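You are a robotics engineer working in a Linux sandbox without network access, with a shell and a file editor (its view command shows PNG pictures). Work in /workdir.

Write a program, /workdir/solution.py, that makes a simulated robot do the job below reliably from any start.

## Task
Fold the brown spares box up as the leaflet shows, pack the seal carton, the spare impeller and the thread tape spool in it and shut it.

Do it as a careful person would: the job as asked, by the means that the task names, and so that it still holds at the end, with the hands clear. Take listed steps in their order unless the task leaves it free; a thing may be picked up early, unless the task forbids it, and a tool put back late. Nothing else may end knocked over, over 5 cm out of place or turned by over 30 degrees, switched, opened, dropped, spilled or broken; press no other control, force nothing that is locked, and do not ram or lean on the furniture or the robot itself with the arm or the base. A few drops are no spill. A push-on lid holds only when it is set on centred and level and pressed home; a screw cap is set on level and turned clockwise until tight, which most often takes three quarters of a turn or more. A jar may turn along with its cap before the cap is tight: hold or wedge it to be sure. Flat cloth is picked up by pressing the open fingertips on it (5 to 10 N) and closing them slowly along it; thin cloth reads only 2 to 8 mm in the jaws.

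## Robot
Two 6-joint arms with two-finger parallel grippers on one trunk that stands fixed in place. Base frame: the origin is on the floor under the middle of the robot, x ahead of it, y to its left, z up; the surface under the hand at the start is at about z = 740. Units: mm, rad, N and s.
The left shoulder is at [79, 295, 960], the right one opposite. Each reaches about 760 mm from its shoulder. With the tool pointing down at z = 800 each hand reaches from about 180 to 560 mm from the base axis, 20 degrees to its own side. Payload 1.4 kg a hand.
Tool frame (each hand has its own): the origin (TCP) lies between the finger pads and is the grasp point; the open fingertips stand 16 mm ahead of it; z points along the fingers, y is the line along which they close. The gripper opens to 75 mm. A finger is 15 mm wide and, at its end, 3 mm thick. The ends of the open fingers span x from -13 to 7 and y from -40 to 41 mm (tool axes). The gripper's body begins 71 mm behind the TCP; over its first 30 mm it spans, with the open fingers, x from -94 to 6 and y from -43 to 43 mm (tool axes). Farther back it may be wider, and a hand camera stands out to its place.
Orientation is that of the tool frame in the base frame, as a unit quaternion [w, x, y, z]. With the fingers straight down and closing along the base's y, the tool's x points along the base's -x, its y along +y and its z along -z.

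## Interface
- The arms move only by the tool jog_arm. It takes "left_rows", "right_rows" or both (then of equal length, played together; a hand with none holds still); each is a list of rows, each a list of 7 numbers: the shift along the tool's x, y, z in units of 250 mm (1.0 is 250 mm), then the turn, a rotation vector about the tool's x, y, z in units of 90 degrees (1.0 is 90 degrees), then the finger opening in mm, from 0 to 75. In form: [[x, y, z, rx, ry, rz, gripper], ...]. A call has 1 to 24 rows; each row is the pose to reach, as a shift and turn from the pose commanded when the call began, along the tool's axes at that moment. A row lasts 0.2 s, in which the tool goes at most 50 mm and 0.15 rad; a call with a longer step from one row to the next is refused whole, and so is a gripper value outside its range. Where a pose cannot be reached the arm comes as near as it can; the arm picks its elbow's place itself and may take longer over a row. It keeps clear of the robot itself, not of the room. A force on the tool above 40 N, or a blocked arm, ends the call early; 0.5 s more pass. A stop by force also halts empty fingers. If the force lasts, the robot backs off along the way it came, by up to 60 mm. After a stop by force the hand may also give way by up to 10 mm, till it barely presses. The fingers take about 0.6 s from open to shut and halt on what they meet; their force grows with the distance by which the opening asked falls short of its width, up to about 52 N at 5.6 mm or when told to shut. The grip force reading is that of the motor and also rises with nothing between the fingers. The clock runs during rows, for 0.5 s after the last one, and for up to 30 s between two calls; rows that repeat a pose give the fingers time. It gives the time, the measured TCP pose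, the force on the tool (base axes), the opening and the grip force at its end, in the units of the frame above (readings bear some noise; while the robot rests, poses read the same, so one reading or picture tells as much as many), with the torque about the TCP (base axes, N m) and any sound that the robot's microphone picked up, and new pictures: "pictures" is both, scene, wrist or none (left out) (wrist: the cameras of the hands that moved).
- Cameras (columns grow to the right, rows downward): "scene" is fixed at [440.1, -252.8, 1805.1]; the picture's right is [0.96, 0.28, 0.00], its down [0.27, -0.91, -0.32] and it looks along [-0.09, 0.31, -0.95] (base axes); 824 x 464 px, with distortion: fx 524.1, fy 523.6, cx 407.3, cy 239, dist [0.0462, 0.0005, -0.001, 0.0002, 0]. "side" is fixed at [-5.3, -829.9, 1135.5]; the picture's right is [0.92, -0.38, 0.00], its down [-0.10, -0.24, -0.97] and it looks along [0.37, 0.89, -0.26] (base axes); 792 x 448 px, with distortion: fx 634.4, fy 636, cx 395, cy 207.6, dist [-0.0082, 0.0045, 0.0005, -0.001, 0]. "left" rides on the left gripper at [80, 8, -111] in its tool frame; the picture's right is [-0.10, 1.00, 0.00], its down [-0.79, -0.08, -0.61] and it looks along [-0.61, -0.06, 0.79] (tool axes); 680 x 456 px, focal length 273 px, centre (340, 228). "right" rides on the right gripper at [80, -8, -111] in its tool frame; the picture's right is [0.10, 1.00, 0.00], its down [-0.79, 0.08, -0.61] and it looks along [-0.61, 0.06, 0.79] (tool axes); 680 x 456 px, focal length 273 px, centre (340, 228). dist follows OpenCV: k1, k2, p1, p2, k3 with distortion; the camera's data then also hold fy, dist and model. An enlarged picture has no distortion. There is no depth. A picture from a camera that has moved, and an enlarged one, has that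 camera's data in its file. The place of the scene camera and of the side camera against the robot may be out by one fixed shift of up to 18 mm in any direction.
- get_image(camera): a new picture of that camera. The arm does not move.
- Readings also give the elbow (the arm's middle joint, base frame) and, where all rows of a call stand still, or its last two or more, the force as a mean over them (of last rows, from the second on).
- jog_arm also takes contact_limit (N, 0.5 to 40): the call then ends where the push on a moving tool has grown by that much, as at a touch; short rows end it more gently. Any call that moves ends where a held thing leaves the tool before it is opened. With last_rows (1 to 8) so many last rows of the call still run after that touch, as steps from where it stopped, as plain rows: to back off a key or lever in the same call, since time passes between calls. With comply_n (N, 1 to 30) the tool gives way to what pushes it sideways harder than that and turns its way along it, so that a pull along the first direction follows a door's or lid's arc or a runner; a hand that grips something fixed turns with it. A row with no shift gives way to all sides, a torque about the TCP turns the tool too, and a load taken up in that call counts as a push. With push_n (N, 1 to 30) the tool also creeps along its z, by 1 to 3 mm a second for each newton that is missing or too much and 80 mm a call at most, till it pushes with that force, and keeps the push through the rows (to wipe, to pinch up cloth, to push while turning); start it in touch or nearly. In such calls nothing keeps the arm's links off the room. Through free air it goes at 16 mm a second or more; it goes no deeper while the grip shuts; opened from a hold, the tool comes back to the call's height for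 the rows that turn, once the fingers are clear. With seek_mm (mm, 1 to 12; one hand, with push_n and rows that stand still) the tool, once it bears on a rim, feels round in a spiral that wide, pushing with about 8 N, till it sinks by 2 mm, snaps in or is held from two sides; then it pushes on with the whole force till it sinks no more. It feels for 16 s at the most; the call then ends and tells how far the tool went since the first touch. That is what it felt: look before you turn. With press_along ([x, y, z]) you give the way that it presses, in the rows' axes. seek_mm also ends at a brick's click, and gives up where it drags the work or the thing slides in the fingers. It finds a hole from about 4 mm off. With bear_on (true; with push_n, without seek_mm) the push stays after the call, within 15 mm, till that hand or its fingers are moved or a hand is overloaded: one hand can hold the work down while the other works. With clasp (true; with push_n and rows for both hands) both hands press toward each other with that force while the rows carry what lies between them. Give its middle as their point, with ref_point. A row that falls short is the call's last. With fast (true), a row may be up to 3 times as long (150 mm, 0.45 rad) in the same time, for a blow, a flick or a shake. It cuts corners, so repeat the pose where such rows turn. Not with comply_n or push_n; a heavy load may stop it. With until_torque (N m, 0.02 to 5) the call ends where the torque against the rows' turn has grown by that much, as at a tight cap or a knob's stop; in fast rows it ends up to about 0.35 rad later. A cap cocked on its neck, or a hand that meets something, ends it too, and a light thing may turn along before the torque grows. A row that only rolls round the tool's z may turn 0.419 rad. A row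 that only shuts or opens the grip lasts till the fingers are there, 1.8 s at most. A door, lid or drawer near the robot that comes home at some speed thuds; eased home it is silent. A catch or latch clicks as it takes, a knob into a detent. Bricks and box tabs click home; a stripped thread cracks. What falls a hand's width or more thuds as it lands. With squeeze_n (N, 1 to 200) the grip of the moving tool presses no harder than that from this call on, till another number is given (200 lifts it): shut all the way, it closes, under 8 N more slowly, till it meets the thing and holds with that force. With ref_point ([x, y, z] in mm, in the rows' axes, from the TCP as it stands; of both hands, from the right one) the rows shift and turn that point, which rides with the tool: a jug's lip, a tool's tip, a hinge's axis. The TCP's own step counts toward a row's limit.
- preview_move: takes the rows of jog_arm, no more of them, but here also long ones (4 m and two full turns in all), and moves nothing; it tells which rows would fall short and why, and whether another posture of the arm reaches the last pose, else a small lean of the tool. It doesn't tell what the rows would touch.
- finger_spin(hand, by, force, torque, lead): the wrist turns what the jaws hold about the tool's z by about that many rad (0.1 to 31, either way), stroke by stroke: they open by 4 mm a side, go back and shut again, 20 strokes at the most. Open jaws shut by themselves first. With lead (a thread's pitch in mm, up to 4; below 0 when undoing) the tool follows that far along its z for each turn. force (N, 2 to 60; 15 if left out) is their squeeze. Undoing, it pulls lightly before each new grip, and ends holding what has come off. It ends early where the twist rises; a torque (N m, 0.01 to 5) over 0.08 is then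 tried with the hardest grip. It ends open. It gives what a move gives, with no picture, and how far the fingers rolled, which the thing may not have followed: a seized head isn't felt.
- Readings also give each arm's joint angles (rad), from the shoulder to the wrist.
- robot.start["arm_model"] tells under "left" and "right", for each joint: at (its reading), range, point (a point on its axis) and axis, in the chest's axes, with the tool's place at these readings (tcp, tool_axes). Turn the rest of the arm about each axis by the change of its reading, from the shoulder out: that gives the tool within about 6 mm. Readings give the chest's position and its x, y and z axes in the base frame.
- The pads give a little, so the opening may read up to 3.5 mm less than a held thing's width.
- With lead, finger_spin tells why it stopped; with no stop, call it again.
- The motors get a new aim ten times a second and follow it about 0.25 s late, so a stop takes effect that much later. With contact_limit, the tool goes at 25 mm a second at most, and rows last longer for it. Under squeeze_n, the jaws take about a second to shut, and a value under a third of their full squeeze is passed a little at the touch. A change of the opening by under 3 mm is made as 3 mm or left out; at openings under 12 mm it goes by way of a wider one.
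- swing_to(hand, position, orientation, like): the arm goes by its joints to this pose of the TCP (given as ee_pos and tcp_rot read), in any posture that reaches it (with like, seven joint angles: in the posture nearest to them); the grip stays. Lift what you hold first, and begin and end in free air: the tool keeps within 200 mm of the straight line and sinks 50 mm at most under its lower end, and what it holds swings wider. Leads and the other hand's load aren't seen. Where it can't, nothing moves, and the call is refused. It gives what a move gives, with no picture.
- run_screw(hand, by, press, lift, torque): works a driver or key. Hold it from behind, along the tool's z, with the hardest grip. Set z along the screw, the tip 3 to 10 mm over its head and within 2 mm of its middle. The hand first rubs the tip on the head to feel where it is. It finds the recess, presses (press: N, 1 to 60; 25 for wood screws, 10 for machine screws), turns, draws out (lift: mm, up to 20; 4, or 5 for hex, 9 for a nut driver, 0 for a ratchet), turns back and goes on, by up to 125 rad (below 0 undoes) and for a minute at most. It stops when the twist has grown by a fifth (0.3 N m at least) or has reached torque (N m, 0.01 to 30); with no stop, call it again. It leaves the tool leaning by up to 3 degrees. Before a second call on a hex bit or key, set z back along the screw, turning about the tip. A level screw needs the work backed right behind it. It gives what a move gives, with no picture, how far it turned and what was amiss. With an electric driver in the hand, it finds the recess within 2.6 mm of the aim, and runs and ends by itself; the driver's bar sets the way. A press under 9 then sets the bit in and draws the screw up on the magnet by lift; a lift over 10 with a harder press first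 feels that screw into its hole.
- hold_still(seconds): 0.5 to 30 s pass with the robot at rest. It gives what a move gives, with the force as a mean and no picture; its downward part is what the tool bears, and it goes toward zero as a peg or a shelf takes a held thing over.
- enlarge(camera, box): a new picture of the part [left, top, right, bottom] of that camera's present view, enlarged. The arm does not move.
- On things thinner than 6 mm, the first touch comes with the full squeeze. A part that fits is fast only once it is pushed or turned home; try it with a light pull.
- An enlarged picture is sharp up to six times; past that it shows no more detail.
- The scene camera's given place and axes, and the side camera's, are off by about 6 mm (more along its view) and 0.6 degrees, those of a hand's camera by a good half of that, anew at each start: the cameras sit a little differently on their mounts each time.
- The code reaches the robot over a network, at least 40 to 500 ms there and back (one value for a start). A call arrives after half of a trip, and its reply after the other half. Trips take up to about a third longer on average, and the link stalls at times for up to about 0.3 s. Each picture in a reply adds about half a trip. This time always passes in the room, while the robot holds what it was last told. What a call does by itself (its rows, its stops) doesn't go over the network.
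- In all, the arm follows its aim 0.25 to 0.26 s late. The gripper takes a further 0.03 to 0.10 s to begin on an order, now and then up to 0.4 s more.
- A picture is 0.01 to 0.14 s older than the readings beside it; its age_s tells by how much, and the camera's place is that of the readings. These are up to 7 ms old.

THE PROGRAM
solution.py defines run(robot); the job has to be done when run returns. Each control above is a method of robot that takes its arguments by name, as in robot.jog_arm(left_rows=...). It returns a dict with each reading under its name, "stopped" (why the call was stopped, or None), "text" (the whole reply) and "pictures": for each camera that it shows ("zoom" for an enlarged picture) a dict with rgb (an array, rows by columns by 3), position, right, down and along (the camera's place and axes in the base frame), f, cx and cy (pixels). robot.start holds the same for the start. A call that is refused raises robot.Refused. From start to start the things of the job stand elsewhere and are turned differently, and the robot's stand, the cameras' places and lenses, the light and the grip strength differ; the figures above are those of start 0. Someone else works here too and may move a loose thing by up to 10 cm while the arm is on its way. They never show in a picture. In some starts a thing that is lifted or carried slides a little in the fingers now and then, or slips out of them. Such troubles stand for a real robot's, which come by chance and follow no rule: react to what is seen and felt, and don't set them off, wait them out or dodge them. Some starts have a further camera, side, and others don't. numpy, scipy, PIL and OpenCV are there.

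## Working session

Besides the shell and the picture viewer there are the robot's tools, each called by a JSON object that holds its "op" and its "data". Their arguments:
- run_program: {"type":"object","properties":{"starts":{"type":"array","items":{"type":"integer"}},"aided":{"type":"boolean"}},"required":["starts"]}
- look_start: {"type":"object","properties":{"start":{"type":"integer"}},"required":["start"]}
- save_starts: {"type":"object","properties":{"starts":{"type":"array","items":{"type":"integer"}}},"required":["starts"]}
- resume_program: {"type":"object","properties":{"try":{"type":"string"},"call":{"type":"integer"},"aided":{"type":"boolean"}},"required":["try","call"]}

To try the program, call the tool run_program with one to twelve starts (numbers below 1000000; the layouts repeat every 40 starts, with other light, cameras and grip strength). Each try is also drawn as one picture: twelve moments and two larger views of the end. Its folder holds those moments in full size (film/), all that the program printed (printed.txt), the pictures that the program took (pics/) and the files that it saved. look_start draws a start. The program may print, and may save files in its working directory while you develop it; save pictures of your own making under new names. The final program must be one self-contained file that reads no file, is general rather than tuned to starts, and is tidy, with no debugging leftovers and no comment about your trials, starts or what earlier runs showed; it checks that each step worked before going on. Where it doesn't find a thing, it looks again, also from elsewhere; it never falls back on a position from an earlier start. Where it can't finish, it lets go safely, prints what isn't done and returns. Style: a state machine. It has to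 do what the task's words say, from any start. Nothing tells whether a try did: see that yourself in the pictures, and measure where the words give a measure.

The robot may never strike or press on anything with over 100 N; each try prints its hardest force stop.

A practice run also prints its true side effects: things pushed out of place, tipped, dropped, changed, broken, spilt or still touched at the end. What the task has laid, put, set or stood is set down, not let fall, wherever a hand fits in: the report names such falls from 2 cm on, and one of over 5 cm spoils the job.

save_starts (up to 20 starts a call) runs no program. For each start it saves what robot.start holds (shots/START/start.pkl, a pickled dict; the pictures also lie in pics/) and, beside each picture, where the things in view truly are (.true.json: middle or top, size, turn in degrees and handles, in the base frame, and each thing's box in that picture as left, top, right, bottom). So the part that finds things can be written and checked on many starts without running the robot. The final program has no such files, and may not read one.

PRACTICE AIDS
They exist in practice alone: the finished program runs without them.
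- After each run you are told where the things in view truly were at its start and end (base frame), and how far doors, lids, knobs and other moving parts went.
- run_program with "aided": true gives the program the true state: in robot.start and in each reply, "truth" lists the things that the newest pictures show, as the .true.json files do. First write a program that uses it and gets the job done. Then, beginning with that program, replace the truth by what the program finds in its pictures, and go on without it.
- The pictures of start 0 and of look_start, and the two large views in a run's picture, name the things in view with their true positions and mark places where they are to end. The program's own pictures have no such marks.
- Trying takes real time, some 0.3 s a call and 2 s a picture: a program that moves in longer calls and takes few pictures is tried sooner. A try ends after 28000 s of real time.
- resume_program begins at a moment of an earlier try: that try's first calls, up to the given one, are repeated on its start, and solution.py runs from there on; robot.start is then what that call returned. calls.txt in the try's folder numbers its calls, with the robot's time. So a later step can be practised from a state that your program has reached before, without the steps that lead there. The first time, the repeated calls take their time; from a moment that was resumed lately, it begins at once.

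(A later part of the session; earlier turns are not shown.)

```bash
cd /workdir && sed -n 470,886p core.py
```

```text
        self.P[:, index] = 0
        index = np.arange(len(self.x))[index]
        self.P[index, index] = np.square(spread)

    def expect(self, spread=8, **angles):
        for name, angle in angles.items():
            self.renew(self.CREASE[name], angle, spread)

    def box_nudged(self, shift=6, angle=2):
        self.P[self.BOX, self.BOX] += np.diag([shift, shift, rad(angle)]) ** 2

    def offsets(self, hand, x=None):
        x = self.x if x is None else x
        return x[self.OFFSET[hand]] + x[self.PLAY[hand]]

    def box(self, x=None):
        bx, by, yaw = (self.x if x is None else x)[self.BOX]
        return turn(Z, yaw), np.array([bx, by, BENCH])

    def angles(self, x=None):
        x = self.x if x is None else x
        return {name: x[i] for name, i in self.CREASE.items()}

    def spread(self, name):
        return np.sqrt(self.P[self.CREASE[name], self.CREASE[name]])

    def camera(self, view, x=None):
        """The true place and axes of a view's camera."""
        x = self.x if x is None else x
        mount = x[self.MOUNT[view.camera]]
        if view.camera == 'scene':
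            return view.place + mount[:3], view.axes @ exp_rot(mount[3:]).T
        p, R = view.chain.links(view.q + self.offsets(view.camera, x))[:2]
        return p + R @ (view.mount + mount[:3]), view.mount_axes @ (R @ exp_rot(mount[3:])).T

    def jacobian(self, measure, x, entries):
        base, J = measure(x), None
        for i in entries:
            moved = x.copy()
            step = 1e-3 * np.sqrt(self.P[i, i]) + 1e-7
            moved[i] += step
            J = np.zeros((len(base), len(x))) if J is None else J
            J[:, i] = (measure(moved) - base) / step
        return base, J

    def posterior(self, J, weights, P):
        return np.linalg.solve(np.eye(len(P)) + P @ (J.T * weights) @ J, P)

    def update(self, measure, seen, noise, entries, gate=4):
        """Takes in a measurement unless it is too unlikely."""
        base, J = self.jacobian(measure, self.x, entries)
        error = seen - base
        if error @ np.linalg.solve(J @ self.P @ J.T + noise ** 2 * np.eye(len(error)), error) > gate ** 2:
            return False
        self.P = self.posterior(J, noise ** -2, self.P)
        self.x = self.x + self.P @ J.T @ error / noise ** 2
        return True

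    def see_fingers(self, view):
        """The open fingertips show how the camera sits on the hand."""
        index = self.MOUNT[view.camera]

        def measure(x):
            return view.pixels(self.APEXES, view.mount + x[index][:3], view.mount_axes @ exp_rot(x[index][3:]).T).ravel()

        seen = [view.finger_apex(near) for near in measure(self.x).reshape(2, 2)]
        return all(s is not None for s in seen) and self.update(
            measure, np.ravel(seen), 0.8, range(index.start, index.stop))

    def rim_pixels(self, view, x, panel, points):
        Rb, tb = self.box(x)
        poses = list(panel_poses(self.angles(x)).values())
        R, t = np.array([p[0] for p in poses])[panel], np.array([p[1] for p in poses])[panel]
        return view.pixels((np.einsum('nij,nj->ni', R, points) + t) @ Rb.T + tb, *self.camera(view, x))

    def silhouette(self, view, x):
        """Rim points at which the card should stand against something else, with their picture normals."""
        (Rb, tb), (place, axes), poses = self.box(x), self.camera(view, x), panel_poses(self.angles(x))
        eye, panel = Rb.T @ (place - tb), RIM[:, 0].astype(int)
        R, t = (np.array([p[k] for p in poses.values()])[panel] for k in (0, 1))
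        out, up = np.einsum('nij,nj->ni', R[:, :, :2], RIM[:, 3:]), R[:, :, 2]
        rays = np.einsum('nij,nj->ni', R[:, :, :2], RIM[:, 1:3]) + t + up * CARD / 2 - eye
        face = np.where((rays * out).sum(1) * (rays * up).sum(1) < 0, 1, -1)[:, None]
        points, rays = np.c_[RIM[:, 1:3], (1 + face) * CARD / 2], rays + face * up * CARD / 2
        across, depth = np.cross(rays, np.cross(out, up)), rays @ Rb.T @ axes[2]
        across *= (np.sign((across * (out + face * up)).sum(1)) * np.maximum(depth / view.focal[0], .6)
                   / (np.linalg.norm(across, axis=1) + 1e-9))[:, None]
        pixels, beside = (view.pixels((eye + r) @ Rb.T + tb, place, axes) for r in (rays, rays + across))
        along = view.pixels((eye + rays + np.cross(out, up)) @ Rb.T + tb, place, axes) - pixels
        normals = along[:, ::-1] * [1, -1] / (np.linalg.norm(along, axis=1, keepdims=True) + 1e-9)
        normals *= np.sign((normals * (beside - pixels)).sum(1))[:, None]
        keep = (depth > 30) & (np.linalg.norm(along, axis=1) * depth > .3 * view.focal[0])
        keep &= (pixels > 6).all(1) & (pixels < np.array(view.hidden.shape[::-1]) - 7).all(1)
        keep[keep] = view.hidden[tuple(pixels[keep].astype(int).T[::-1])] == 0
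        for k, wanted in ((-2, panel), (2.5, -1), (5, -1)):
            keep[keep] = first_hit(poses, eye, (rays + k * across)[keep]) == np.broadcast_to(wanted, keep.shape)[keep]
        return panel[keep], points[keep], pixels[keep], normals[keep], view.focal[0] / depth[keep]

    def see_box(self, view, start=None):
        """Fits the card's outline to a picture, from another place if one is given; gives the share that was found."""
        parts = [self.MOUNT[view.camera], self.BOX]
        if view.camera in HANDS:
            parts += [self.OFFSET[view.camera], self.PLAY[view.camera]]
        entries = [i for s in parts for i in range(s.start, s.stop)] + list(self.CREASE.values())
        x, widest, loose = self.x.copy(), None, self.P + np.diag(self.SLACK ** 2)
        x[self.BOX] = x[self.BOX] if start is None else start
        for reach in (40, 25, 14, 8, 5, 3, 3):
            panel, points, pixels, normals, scale = self.silhouette(view, x)
            if len(panel) < 15:
                return 0
            J = self.jacobian(lambda y: (self.rim_pixels(view, y, panel, points) * normals).sum(1), x, entries)[1]
            widest = widest or max(8, 3 * np.sqrt(np.percentile((J @ loose * J).sum(1), 90)))
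            reach = int(min(reach, widest))
            shift, sharp = view.seek(pixels, normals, reach)
            found = sharp > max(5, .3 * np.percentile(sharp, 70))
            noise, seen, guess = np.maximum(max(reach / 5, .6), .4 * scale), shift + J @ (x - self.x), x - self.x
            for width in (4, 2, 1, 1, 1):
                weights = found / (1 + ((seen - J @ guess) / (noise * width)) ** 2) ** 2 / (6 * noise ** 2)
                guess = self.posterior(J, weights, loose) @ J.T @ (weights * seen)
            x = self.x + guess
        left, leeway = seen - J @ guess, np.maximum(2, 1.3 * scale)
        good = found & (np.abs(left) < leeway) | view.card_ends(pixels, normals * (leeway[:, None] + .5))
        view.fit = panel, pixels, good
        P = self.posterior(J, weights, self.P + np.diag((self.SLACK / 12) ** 2))
        change = P @ J.T @ (weights * seen)
        surprise = weights @ (seen * (seen - J @ change) - left ** 2)
        view.far = surprise  # dev
        if good.sum() < 25 or good.mean() < .7 or start is not None and surprise > 30:
            return 0
        self.x, self.P = self.x + change, (P + P.T) / 2
        return good.mean()

    def find_box(self, view, reach=(112, 112, rad(38)), steps=(14, 3)):
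        """Searches a picture for the box within reach of where it was, then fits its outline."""
        (Rb, tb), (place, axes), poses = self.box(), self.camera(view), panel_poses(self.angles())
        eye, ground = Rb.T @ (place - tb), np.insert(np.moveaxis(np.mgrid[-220:221:11., -260:361:11.], 0, -1), 2, 0, -1)
        covered = (first_hit(poses, eye, ground.reshape(-1, 3) - eye) >= 0).reshape(ground.shape[:2])
        outside = ground[(cv2.dilate(covered.astype('u1'), np.ones((3, 3))) > 0) & ~covered]
        inside = panel_points(self.angles())
        best = view.match(view.card, inside[::len(inside) // 170], outside, self.x[self.BOX], reach, steps, place, axes)
        before, found = (self.x.copy(), self.P.copy()), self.see_box(view, best)
        if not found:       # it is not the camera that is off: the box has been moved
            self.renew(self.BOX, best, [8, 8, rad(2.5)])
            found = self.see_box(view)
        if not found:
            self.x, self.P = before
        return found

    def explain(self, views, guesses=({},), enough=.94):
        """Takes the guess of crease angles that best suits some pictures; searches for the box if need be."""
        before, best = (self.x, self.P + np.diag(self.CREEP ** 2)), (0, self.x, self.P)
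        for search, guess in product((False, True), guesses):
            if best[0] > (.86 if search else enough):
                break
            self.x, self.P = before[0].copy(), before[1].copy()
            self.expect(**guess)
            found = np.mean([self.find_box(view) if search and view is views[0] else self.see_box(view) for view in views])
            if found > best[0] + .02:
                best = found, self.x, self.P
        _, self.x, self.P = best
        return best[0]


# ---------------------------------------------------------------- moving and looking

class Rig:
    """Both arms, moved in true coordinates, and the cameras."""

    REST = {'left': (np.array([250, 450, 960.]), upright(-X)), 'right': (np.array([250, -480, 960.]), upright(-X))}
    PART_SQUEEZE = 20
    MOST_GIVE, MOST_LAG = .13, 84       # how far a joint and the tool may be held back before the arm counts as blocked

    def __init__(self, robot):
        self.robot, self.belief = robot, Belief()
        self.arms = {hand: Arm(robot.start, hand) for hand in HANDS}
        self.reply = robot.start
        self.obstacles, self.clicks, self.last_moved = {}, 0, HANDS[0]

    def take(self, reply):
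        self.reply = reply
        self.clicks += reply['text'].partition('heard:')[2].count('click')
        for arm in self.arms.values():
            arm.read(reply)

    def joints(self, hand):
        """The true joint angles."""
        arm = self.arms[hand]
        return arm.q + self.belief.offsets(hand) + arm.bend(arm.q, arm.force, arm.pose[0])[0]

    def tip(self, hand):
        return self.arms[hand].chain.tip(self.joints(hand))

    def solve(self, hand, tip, R, margin=.03):
        return self.arms[hand].chain.solve(tip, R, margin, self.belief.offsets(hand))

    def aim(self, hand):
        """The true joint angles that the arm was last sent to."""
        arm = self.arms[hand]
        return self.joints(hand) if arm.aim is None else arm.aim + self.belief.offsets(hand)

    def view(self, picture, camera):
        view = View(picture, camera)
        if camera in HANDS:
            arm = self.arms[camera]
            view.chain, view.q = arm.chain, self.joints(camera) - self.belief.offsets(camera)
            view.mount, view.mount_axes = arm.pose[1].T @ (view.place - arm.pose[0]), view.axes @ arm.pose[1]
            eye = view.mount + self.belief.x[Belief.MOUNT[camera]][:3], view.mount_axes
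            finger = np.array([(6, 0, 16), (6, 3, 16), (-5, 0, 16), (-47, 0, -27), (-95, 0, -47), (8, 11, -15),
                               (9, 26, -53), (9, 0, -58), (-95, 26, -54), (9, 24, -66)]) + arm.gap / 2 * Y
            for points in (finger, finger * [1, -1, 1], shell([-95, -45, -100], [10, 45, -54], 200)):
                view.hide_hull(points, *eye)
            if arm.load is not None:
                view.hide_hull(arm.load, *eye)
        for hand, arm in self.arms.items():
            if hand != camera:
                view.hide(arm.chain.surface(self.joints(hand), arm.gap, LINKS), *self.belief.camera(view), 14)
        view.hide_shelf(*self.belief.camera(view))
        return view

    def glance(self, hand):
        """A picture from a hand's camera."""
        view = self.view(self.robot.get_image(camera=hand)['pictures'][hand], hand)
        if self.arms[hand].gap > 74:
            self.belief.see_fingers(view)
        self.belief.renew(Belief.PLAY[hand], 0, [.002, .003, .003, .004, .004, .004])
        return view

    def overview(self):
        return self.view(self.robot.get_image(camera='scene')['pictures']['scene'], 'scene')

    def row(self, hand, q, grip, force, at):
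        """The command that brings the links to q while the point `at` pushes with `force`."""
        arm = self.arms[hand]
        aim = q - self.belief.offsets(hand)
        if arm.aim is not None:
            arm.sense = np.clip(arm.sense + (aim - arm.aim) / .003, -1, 1)
        arm.aim, arm.force, arm.grip = aim, force, grip
        give, (p, _, points, axes) = arm.bend(q, force, at)[1], arm.chain.links(q)
        arm.eased = 1 / max(1, np.abs(give).max() / self.MOST_GIVE, np.linalg.norm(give @ np.cross(axes, p - points)) / self.MOST_LAG)
        beyond, give = arm.bend(q, force * arm.eased, at)
        return (*arm.chain.links(aim - beyond + give + FRICTION * arm.sense + arm.trim)[:2], grip)

    def line(self, hand, tip=None, R=None, grip=None, force=None, step=20, rows=1, point=(0, 0, 0)):
        """Rows along a straight line; what is left out stays. `point`, from the tips in the tool's axes, pushes."""
        arm, q = self.arms[hand], self.aim(hand)
        (tip0, R0), grip0, force0 = arm.chain.tip(q), arm.grip, arm.force
        shift = np.zeros(3) if tip is None else tip - tip0
        spin = np.zeros(3) if R is None else log_rot(R @ R0.T)
        more = np.zeros(3) if force is None else force - force0
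        wider = 0 if grip is None else grip - grip0
        count = int(np.ceil(max(rows, np.linalg.norm(shift) / step, np.linalg.norm(spin) / .09, np.linalg.norm(more) / 4)))
        out = []
        for s in np.arange(1, count + 1) / count:
            t, Rs = tip0 + s * shift, exp_rot(s * spin) @ R0
            q = self.solve(hand, t, Rs, -.02)
            if q is None:
                raise Trouble(f'the {hand} hand cannot reach {t.round()}')
            out.append(self.row(hand, q, grip0 + s * wider, force0 + s * more, t + Rs @ point))
        return out

    def play(self, hand, rows, **options):
        """Sends rows to an arm, in steps and calls that are not too long."""
        arm, self.last_moved = self.arms[hand], hand
        while rows:
            steps = []
            for (p0, R0, *_), (p, R, grip) in zip([arm.command] + rows, rows):
                spin = log_rot(R @ R0.T)
                count = int(max(np.linalg.norm(p - p0) / 45, np.linalg.norm(spin) / .135)) + 1
                steps += [(p0 + s * (p - p0), exp_rot(s * spin) @ R0, grip) for s in np.arange(1, count + 1) / count]
            (p0, R0), part, rows = arm.command, steps[:24], steps[24:]
            self.take(self.robot.jog_arm(**options, **{hand + '_rows': [
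                [*map(float, R0.T @ (p - p0) / 250), *map(float, log_rot(R0.T @ R) / rad(90)), float(np.clip(grip, 0, 75))]
                for p, R, grip in part]}))
            arm.command = part[-1][:2]
            stop = self.reply['stopped'] or ('out of reach' if 'out of reach' in self.reply['text'] else '')
            if not stop:
                continue
            second = self.arms[other(hand)]     # a stop sets the commands of both arms to their poses
            wanted, arm.command, second.command = second.command, arm.pose, second.pose
            arm.exact = second.exact = False
            if 'left the tool' not in stop:     # which is also said of card that shifts between the fingers
                arm.rest()
                second.rest()
                raise Trouble(f'a move was stopped: {stop}')
            if second.force.any():
                self.play(second.hand, [(*wanted, second.grip)] * 2)
                self.last_moved = hand
            row = re.search(r'row (\d+)', stop)
            rows = part[min(int(row.group(1)) if row else 24, len(part) - 1):] + rows

    def move(self, hand, *legs, **options):
        """Plays straight legs, each a dict of line()'s arguments."""
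        self.play(hand, [row for leg in legs for row in self.line(hand, **leg)], **options)

    def make_exact(self, hand):
        """Rows count from the last command, which a stop leaves in doubt; a swing on the spot sets it anew."""
        arm = self.arms[hand]
        place, R = arm.command
        with suppress(self.robot.Refused):
            self.take(self.robot.swing_to(hand=hand, position=place.tolist(), like=self.reply[hand + '_joint angles'],
                                          orientation=np.roll(Rotation.from_matrix(R).as_quat(), 1).tolist()))
            arm.exact = not self.reply['stopped']

    def settle(self, hand, tolerance=1.0):
        """Makes up for the joints' friction until a hand in free air is where it was sent."""
        arm, q = self.arms[hand], self.aim(hand)
        tip, _ = arm.chain.tip(q)
        _, _, points, axes = arm.chain.links(q)
        levers = np.linalg.norm(np.cross(axes, tip - points), axis=1)
        for _ in range(6):
            if np.linalg.norm(self.tip(hand)[0] - tip) < tolerance:
                break
            error = q - self.joints(hand)
            error[np.abs(error) * levers < .35 * tolerance] = 0
            sense = np.where(error, np.sign(error), arm.sense)
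            arm.trim = np.clip(arm.trim + error - .15 * FRICTION * (sense - arm.sense), -.025, .025)
            arm.sense = sense
            self.play(hand, [self.row(hand, q, arm.grip, arm.force, tip)] * 2)

    def touch_down(self, hand):
        """Lowers a hand in steps until the bench bears it."""
        arm, heights = self.arms[hand], [np.inf, self.tip(hand)[0][2]]
        for _ in range(9):
            self.shift(hand, -4 * Z)
            heights.append(self.tip(hand)[0][2])
            if heights[-3] - heights[-1] < 2.5 or heights[-2] - heights[-1] < 1.5 and arm.felt[2] > 3:
                break

    def shift(self, hand, *moves):
        """Moves a hand slowly on from where it was last sent."""
        tips = self.arms[hand].chain.tip(self.aim(hand))[0] + np.cumsum(moves, 0)
        self.move(hand, *(dict(tip=tip, step=3) for tip in tips), dict())

    def surroundings(self, hand):
        """Trees of all that a hand has to keep clear of: the things, and the other arm."""
        arm, (R, t) = self.arms[other(hand)], self.belief.box()
        return (cKDTree(np.vstack([panel_points(self.belief.angles()) @ R.T + t, *self.obstacles.values()])),
                cKDTree(arm.chain.surface(self.aim(other(hand)), arm.gap, KEPT_CLEAR)))

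    def clearance(self, hand, q, gap, trees, bench=True):
        arm = self.arms[hand]
        points, wider = (arm.chain.surface(q, gap, radii) for radii in (LINKS[:3], KEPT_CLEAR))
        if arm.load is not None:
            p, R = arm.chain.links(q)[:2]
            points = np.vstack([points, arm.load @ R.T + p])
        room = [tree.query(p, distance_upper_bound=40)[0].min() for tree, p in zip(trees, (points, wider))]
        room.append(trunk_distance(points).min())
        if room[-1] < 50:       # the robot goes by its readings when it keeps clear of itself
            room.append(trunk_distance(arm.chain.surface(q - self.belief.offsets(hand), gap)).min() - 3)
        return min(*room, points[:, 2].min() - BENCH if bench else 40, 40)

    def travel(self, hand, tip, R, grip):
        """Takes a hand through free air to a pose."""
        arm = self.arms[hand]
        if not arm.exact:
            self.make_exact(hand)
        start, goal = self.aim(hand), arm.chain.solve(tip, R)
        if goal is None:
            raise Trouble(f'the {hand} hand cannot reach {tip.round()}')
        trees, gap, arm.trim = self.surroundings(hand), max(grip, arm.gap), np.zeros(6)
        ends = [(arm.chain.tip(q)[0], self.clearance(hand, q, gap, trees)) for q in (start, goal)]

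        def steps(a, b, size):
            return np.linspace(a, b, int(np.abs(b - a).max() / size) + 2)[1:]

        def free(a, b, margin):
            for q in steps(a, b, .05):
                here = arm.chain.tip(q)[0]
                wanted = min([margin] + [room - 2 + margin / 150 * np.linalg.norm(here - end) for end, room in ends])
                if self.clearance(hand, q, gap, trees) < wanted:
                    return False
            return True

        def raised(q, by):
            t, Rq = arm.chain.tip(q)
            for way in (Z, unit(Z - Rq[:, 2]), -Rq[:, 2]):
                up = self.solve(hand, t + by * way, Rq)
                if up is not None:
                    return up
            return q - by / 400 * np.array([0, 1, 0, 0, 0, 0])

        routes = [[]] + [[raised(start, a), raised(goal, b)] for a, b in ((40, 40), (90, 40), (40, 90), (100, 100), (170, 170))]
        random, offsets = np.random.default_rng(0), self.belief.offsets(hand)
        routes += [[r[0], raised((r[0] + r[1]) / 2, 60) + random.normal(0, .25, 6), r[1]] for r in routes[1:] * 8]
        for margin, via in [(25, via) for via in routes[:14]] + [(margin, via) for margin in (16, 9) for via in routes]:
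            route = [start] + [np.clip(q - offsets, arm.chain.low + .04, arm.chain.high - .04) + offsets for q in via] + [goal]
            if all(free(a, b, margin) for a, b in zip(route, route[1:])):
                path = [q for a, b in zip(route, route[1:]) for q in steps(a, b, .055)]
                return self.play(hand, [self.row(hand, q, grip, np.zeros(3), tip) for q in path + [goal]],
                                 squeeze_n=200 if arm.load is None else self.PART_SQUEEZE)
        raise Trouble(f'the {hand} hand finds no free way to {tip.round()}')

    def park(self, hand):
        tip, R = self.REST[hand]
        if np.linalg.norm(self.tip(hand)[0] - tip) > 40:
            self.travel(hand, tip, R, 75)

    def dwell(self, seconds):
        self.take(self.robot.hold_still(seconds=seconds))

    def back_off(self, hand):
        """Sets down what a hand carries, lets go and draws the fingers out."""
        arm = self.arms[hand]
        if arm.load is not None and arm.gap > 15:
            with suppress(Trouble):
                self.move(hand, dict(tip=self.tip(hand)[0] * [1, 1, 0] + (BENCH + 5) * Z, step=5), contact_limit=8)
        arm.load, arm.aim = None, None
        tip, R = self.tip(hand)
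        if tip[2] > BENCH + 200:
            return
        with suppress(Trouble):
            self.move(hand, dict(force=0 * Z, rows=2), dict(grip=min(arm.gap + (26 if arm.gap < 36 else 10), 75), rows=4), squeeze_n=200)
        away = unit((tip - self.tip(other(hand))[0]) * [1, 1, 0])
        for aside, way in product((0, .4, 1), (-R[:, 2], unit(Z - R[:, 2]), Z)):
            if self.solve(hand, tip + 60 * (way + aside * away), R) is not None:
                with suppress(Trouble):
                    return self.move(hand, dict(tip=tip + 60 * (way + aside * away), step=8))
```

```bash
cd /workdir && ls *.png state start0/pics; ls runs/003_start4 runs/004_start16 runs/005_start16 runs/005_start16/pics runs/004_start16/pics runs/003_start4/pics| head -70; cat mont.py crop.py
```

```text
m.png
m1.png

start0/pics:
000_left.json
000_left.png
000_right.json
000_right.png
000_scene.json
000_scene.png
000_side.json
000_side.png

state:
a.pkl
alone.pkl
b.pkl
backears.pkl
broken.pkl
ears.pkl
earsB.pkl
earsF.pkl
env.pkl
flat.pkl
lifted.pkl
meet.pkl
meet_rows.pkl
pinchI.pkl
risen.pkl
roll1.pkl
roll2.pkl
rolled.pkl
selfclear.pkl
side1.pkl
sides.pkl
standL.pkl
standR.pkl
wing0.pkl
wing1.pkl
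wing2.pkl
wing3.pkl
wing4.pkl
wings.pkl
runs/003_start4:
calls.txt
film
film.png
pics
printed.txt
solution.py
z_a.png
z_all.png
z_b.png
z_box.png
z_c.png
z_side.png

runs/003_start4/pics:
000_left.json
000_left.png
000_right.json
000_right.png
000_scene.json
000_scene.png
000_side.json
000_side.png
001_zoom.json
001_zoom.png
002_zoom.json
002_zoom.png
003_zoom.json
003_zoom.png
004_zoom.json
004_zoom.png
005_zoom.json
005_zoom.png
006_zoom.json
006_zoom.png

runs/004_start16:
calls.txt
film
film.png
pics
printed.txt
solution.py
z_a.png
z_b.png
z_c.png
z_d.png
z_e.png
z_f.png

runs/004_start16/pics:
000_left.json
000_left.png
000_right.json
000_right.png
000_scene.json
000_scene.png
000_side.json
000_side.png
001_zoom.json
001_zoom.png
002_zoom.json
002_zoom.png
003_zoom.json
003_zoom.png
004_zoom.json
004_zoom.png
005_zoom.json
005_zoom.png
006_zoom.json
import sys,glob,cv2,numpy as np
d=sorted(glob.glob('runs/*'))[-1] if sys.argv[1]=='-' else glob.glob('runs/'+sys.argv[1]+'*')[0]
cols=int(sys.argv[2]); W=1560//cols; ims=[]
for pat in sys.argv[3:]:
    for f in sorted(glob.glob(d+'/'+pat+'.png')):
        i=cv2.imread(f); i=cv2.resize(i,(W,int(W*.57)),interpolation=cv2.INTER_AREA)
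        i=np.clip(i*(110/max(60,i.mean()))**.7,0,255).astype('u1')
        cv2.putText(i,f.split('/')[-1][:-4],(3,14),0,.5,(0,255,255)); ims.append(i)
while len(ims)%cols: ims.append(0*ims[0])
cv2.imwrite('m.png',np.vstack([np.hstack(ims[i:i+cols]) for i in range(0,len(ims),cols)]))
"""crop.py run x y z half cols pics..."""
import sys,glob,cv2,json,numpy as np
d=glob.glob('runs/'+sys.argv[1]+'*')[0]; P=np.array([*map(float,sys.argv[2:5])]); half=float(sys.argv[5]); cols=int(sys.argv[6]); W=1500//cols; ims=[]
for pat in sys.argv[7:]:
    for f in sorted(glob.glob(d+'/pics/'+pat+'.png')):
        i=cv2.imread(f)
        try: j=json.load(open(f[:-3]+'json'))
        except Exception: continue
        v=P-j['position']; z=v@j['along']; u=j['cx']+j['f']*(v@j['right'])/z; w=j['cy']+j['f']*(v@j['down'])/z; r=half*j['f']/z; s=W/2/r
        i=cv2.warpAffine(i,np.array([[s,0,W/2-s*u],[0,s,W/2-s*w]]),(W,W),flags=cv2.INTER_CUBIC)
        i=np.clip(i*(120/max(40,i.mean()))**.8,0,255).astype('u1'); cv2.putText(i,f.split('/')[-1][:-4],(3,14),0,.5,(0,255,255)); ims.append(i)
while len(ims)%cols: ims.append(0*ims[0])
cv2.imwrite('m.png',np.vstack([np.hstack(ims[i:i+cols]) for i in range(0,len(ims),cols)]))
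```

```bash
cd /workdir && python mont.py 004_start16 2 'z_*'
```

```text
(no output)
```

View /workdir/m.png

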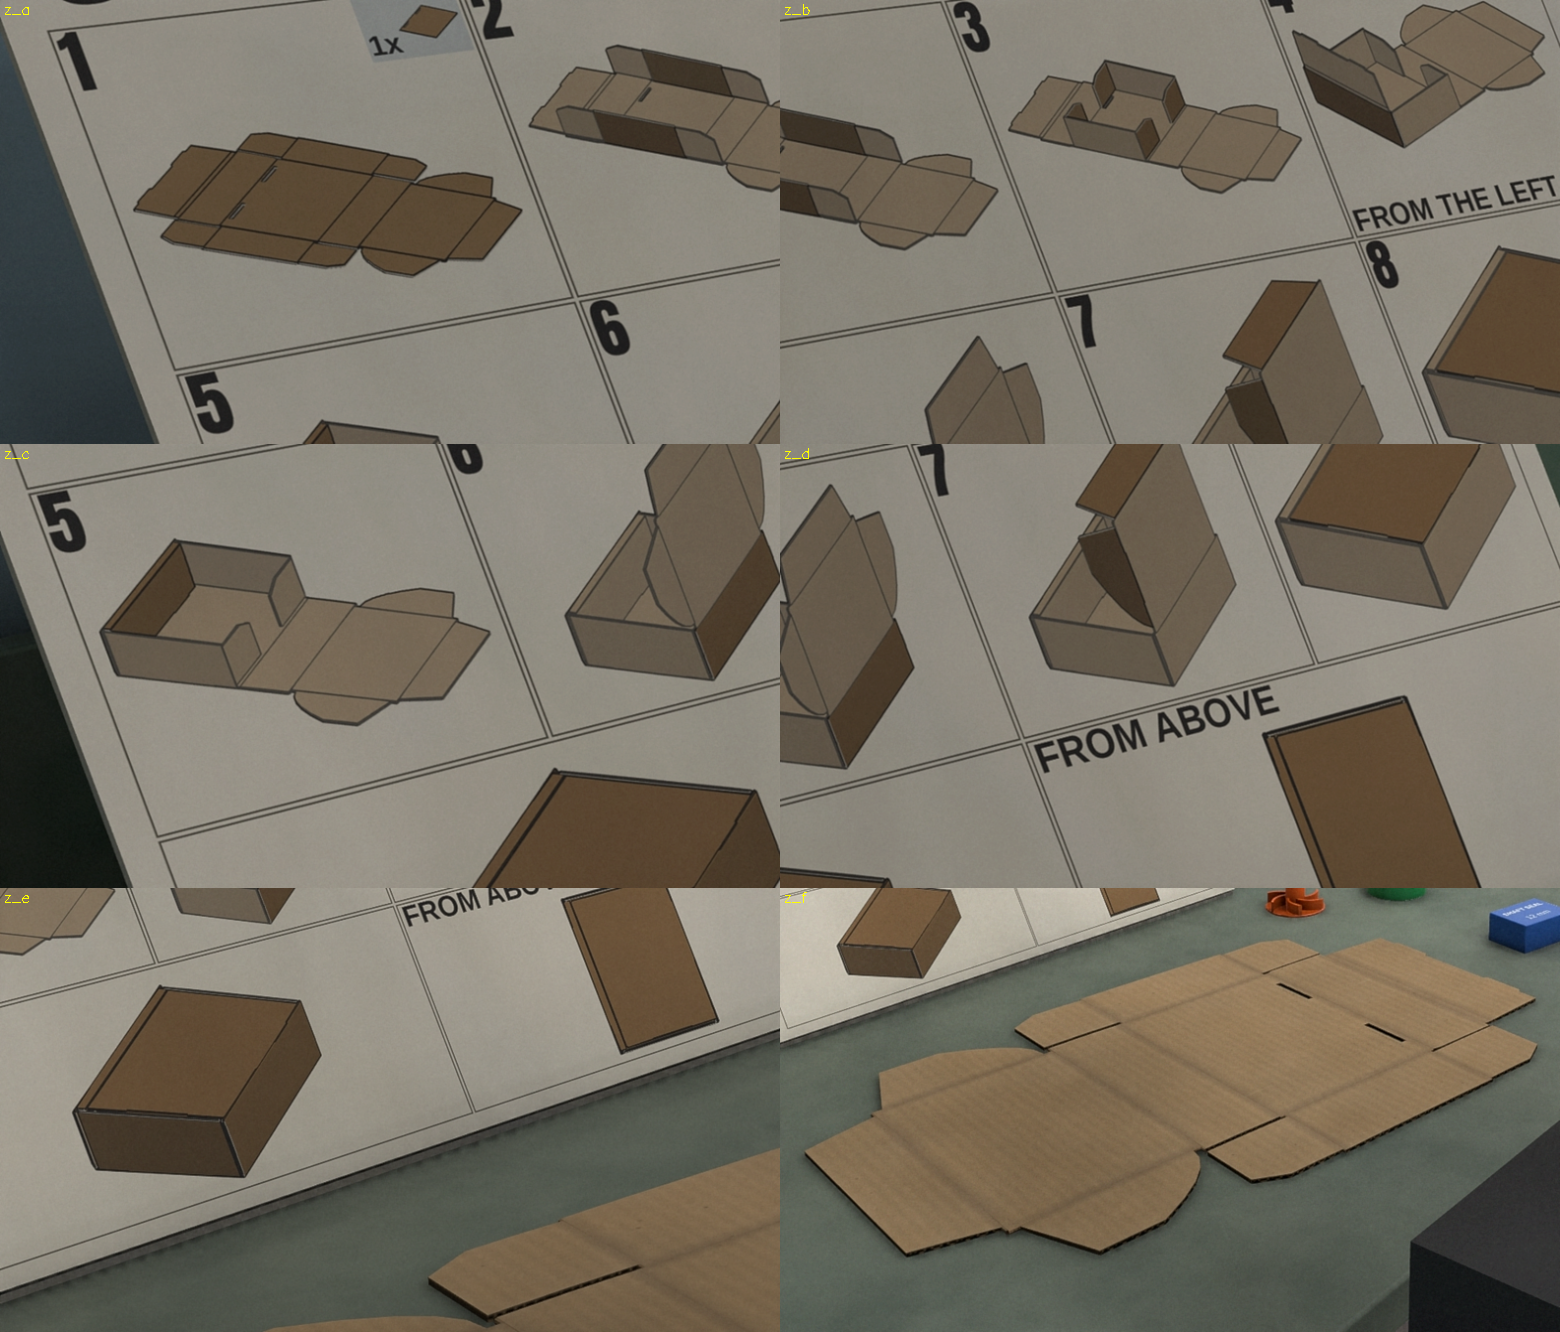

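```bash
cd /workdir && cp job.py job_19.py && cp core.py core_19.py && cp sv.py sv_19.py
grep -n "def " sv.py; sed -n '/def box_views/,/def locate/p' sv.py | head -90; cat ed.py build.py; ls runs/101_start135 | head -60 | tr '\n' ' '; grep "==" runs/101_start135/log.txt
```

```text
10:def bench_colour(view, belief):
19:def find_bench(view, belief, colour):
33:def find_leaflet(view, belief, colour):
42:def circle(radius, height):
51:    def __init__(self):
59:    def coloured(self, view):
63:    def catch(self, outward):
68:    def points(self, place, shape=None):
72:    def outline(self, view, camera, place):
75:    def share_shown(self, view, camera, mask):
81:    def find(self, view, camera, bounds, mask, screened):
95:    def fit(self, view, camera, evidence, place):
104:        def inside(place):
108:        def best_of(places):
127:    def coloured(self, view):
135:    def coloured(self, view):
143:    def catch(self, outward):
146:    def coloured(self, view):
155:    def __init__(self, rig):
159:    def survey(self):
178:    def map_bench(self, view):
188:    def walls_in_front(self, view, camera):
197:    def masks(self, view, camera):
203:    def sight(self, part, view, higher):
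210:    def spot_parts(self, view):
233:    def put_down(self, part, place, spot=None):
240:    def viewpoints(self, hand, target):
254:    def nearer_hand(self, point):
257:    def box_views(self, hand):
261:    def look_round(self, outcomes):
274:    def count_packed(self):
284:    def locate(self, part):
    def box_views(self, hand):
        R, t = self.belief.box()
        return self.viewpoints(hand, t + 30 * R[:, 1])

    def look_round(self, outcomes):
        """Finds the box and the angles of its creases anew, from above and from both sides."""
        bent = {name: angle for name, angle in self.belief.angles().items() if abs(angle) > 8 or any(name in known for known in outcomes)}
        guesses, views = [{**bent, **outcome} for outcome in ({}, *outcomes)], [self.rig.overview()]
        self.belief.box_nudged()
        self.belief.explain(views, guesses)
        for hand in HANDS:
            views += islice(self.box_views(hand), 1)
        self.belief.box_nudged(2, 1)
        if self.belief.explain(views, guesses, 1) < .5:
            self.belief.doubt_calibration()
            raise Trouble('the box is not to be made out')

    def count_packed(self):
        """Looks into the open box; a part that is not to be seen there has to be searched for."""
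        missing = set(self.parts) - set(self.spot_parts(self.rig.overview()))
        for hand in HANDS:
            views = self.viewpoints(hand, self.belief.box()[1])
            while missing and (view := next(views, None)):
                missing -= set(self.spot_parts(view))
        for part in missing:
            self.put_down(part, None)

    def locate(self, part):
import re
class Ed:
    def __init__(s,fn): s.fn=fn; s.s=open(fn).read()
    def rep(s,a,b,n=1):
        assert s.s.count(a)==n,(s.s.count(a),a); s.s=s.s.replace(a,b)
    def fun(s,name,new,indent='    ',k=None):
        ms=list(re.finditer(rf'^{indent}def {name}\(.*?(?=^{indent}def |^\S|\Z)',s.s,re.S|re.M))
        assert len(ms)==1 or k is not None,(name,len(ms)); m=ms[k or 0]
        old=m.group(0); s.s=s.s[:m.start()]+(new.strip('\n')+old[len(old.rstrip('\n')):] if new else '')+s.s[m.end():]
    def save(s): compile(s.s,s.fn,'exec'); open(s.fn,'w').write(s.s)
"""python build.py -> final.py (one file); python build.py s also copies it to solution.py"""
import re,sys,ast,shutil
HEAD='''"""Folds the spares box, packs the three parts in it and shuts it.

The arms are soft and their readings are off, so a Kalman filter keeps track of the joints' offsets, the cameras'
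mounts, the box's place and its creases from the card's outline in the pictures. For each step a planner picks a
hand, a grasp and a place for the box. A state machine takes the leaflet's steps one by one and checks each of them.
The wings and the flap are creased while the lid still lies flat; they go in when it is shut.
"""
import re
from collections import Counter
from contextlib import suppress
from enum import Enum
from itertools import compress, islice, product

import cv2
import numpy as np
from scipy.ndimage import distance_transform_edt, map_coordinates
from scipy.sparse import csr_matrix
from scipy.sparse.csgraph import dijkstra
from scipy.spatial import cKDTree
from scipy.spatial.transform import Rotation
'''
def body(fn):
    L=open(fn).read().split('\n'); i=max(k for k,l in enumerate(L) if l.startswith(('import ','from ')))
    return '\n'.join(L[i+1:]).strip('\n')
s=HEAD+'\n'+'\n\n\n'.join(body(f) for f in('core.py','sv.py','job.py'))+'\n'
s=s.replace("    def note(self, *args, **options):\n        pass\n\n","")
s='\n'.join(l for l in s.split('\n') if not re.match(r'\s*(self\.note\(|self\.label \+?= |view\.fit = )',l) and not l.endswith('# dev'))
assert 'note(' not in s.replace('note_failure(','') and '.label' not in s
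from wrap import wrap; s=wrap(s); open('final.py','w').write(s); print(len(s.split('\n')),'lines')
if 's' in sys.argv: shutil.copy('final.py','solution.py')
calls.txt film film.png log.txt look070.pkl look076.pkl pics printed.txt s0.pkl s113.pkl s145.pkl s15.pkl s177.pkl s211.pkl s246.pkl s267.pkl s300.pkl s419.pkl s459.pkl s514.pkl s575.pkl s60.pkl s606.pkl s645.pkl s699.pkl s741.pkl s792.pkl s797.pkl s862.pkl solution.py == SURVEY call 0 t=0 box (0,0,0)
== SIDES call 15 t=39 box (424,45,34)
== SIDES call 60 t=121 box (426,44,33)
== SIDES call 113 t=234 box (384,42,43)
== SIDES call 145 t=292 box (415,34,43)
== BACK_EARS call 145 t=292 box (415,34,43)
== BACK_EARS call 177 t=359 box (426,20,34)
== BACK_EARS call 211 t=440 box (420,78,14)
== FRONT_EARS call 211 t=440 box (420,78,14)
== FRONT_EARS call 246 t=515 box (416,63,14)
== FRONT_EARS call 267 t=570 box (415,63,14)
== FRONT_EARS call 300 t=646 box (384,59,-6)
== FRONT_WALL call 300 t=646 box (384,59,-6)
== FRONT_WALL call 419 t=837 box (419,23,14)
== WINGS call 419 t=837 box (419,23,14)
== WINGS call 459 t=925 box (420,18,14)
== WINGS call 514 t=1043 box (438,20,34)
== WINGS call 575 t=1179 box (540,-4,52)
== BACK_WALL call 575 t=1179 box (540,-4,52)
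== BACK_WALL call 606 t=1253 box (364,135,23)
== BACK_WALL call 645 t=1323 box (439,219,23)
== PACK call 645 t=1323 box (439,219,23)
== PACK call 699 t=1410 box (416,141,23)
== PACK call 741 t=1464 box (415,141,23)
== PACK call 792 t=1544 box (379,99,24)
== SHUT call 797 t=1557 box (379,99,24)
== SHUT call 862 t=1655 box (398,26,-16)
```

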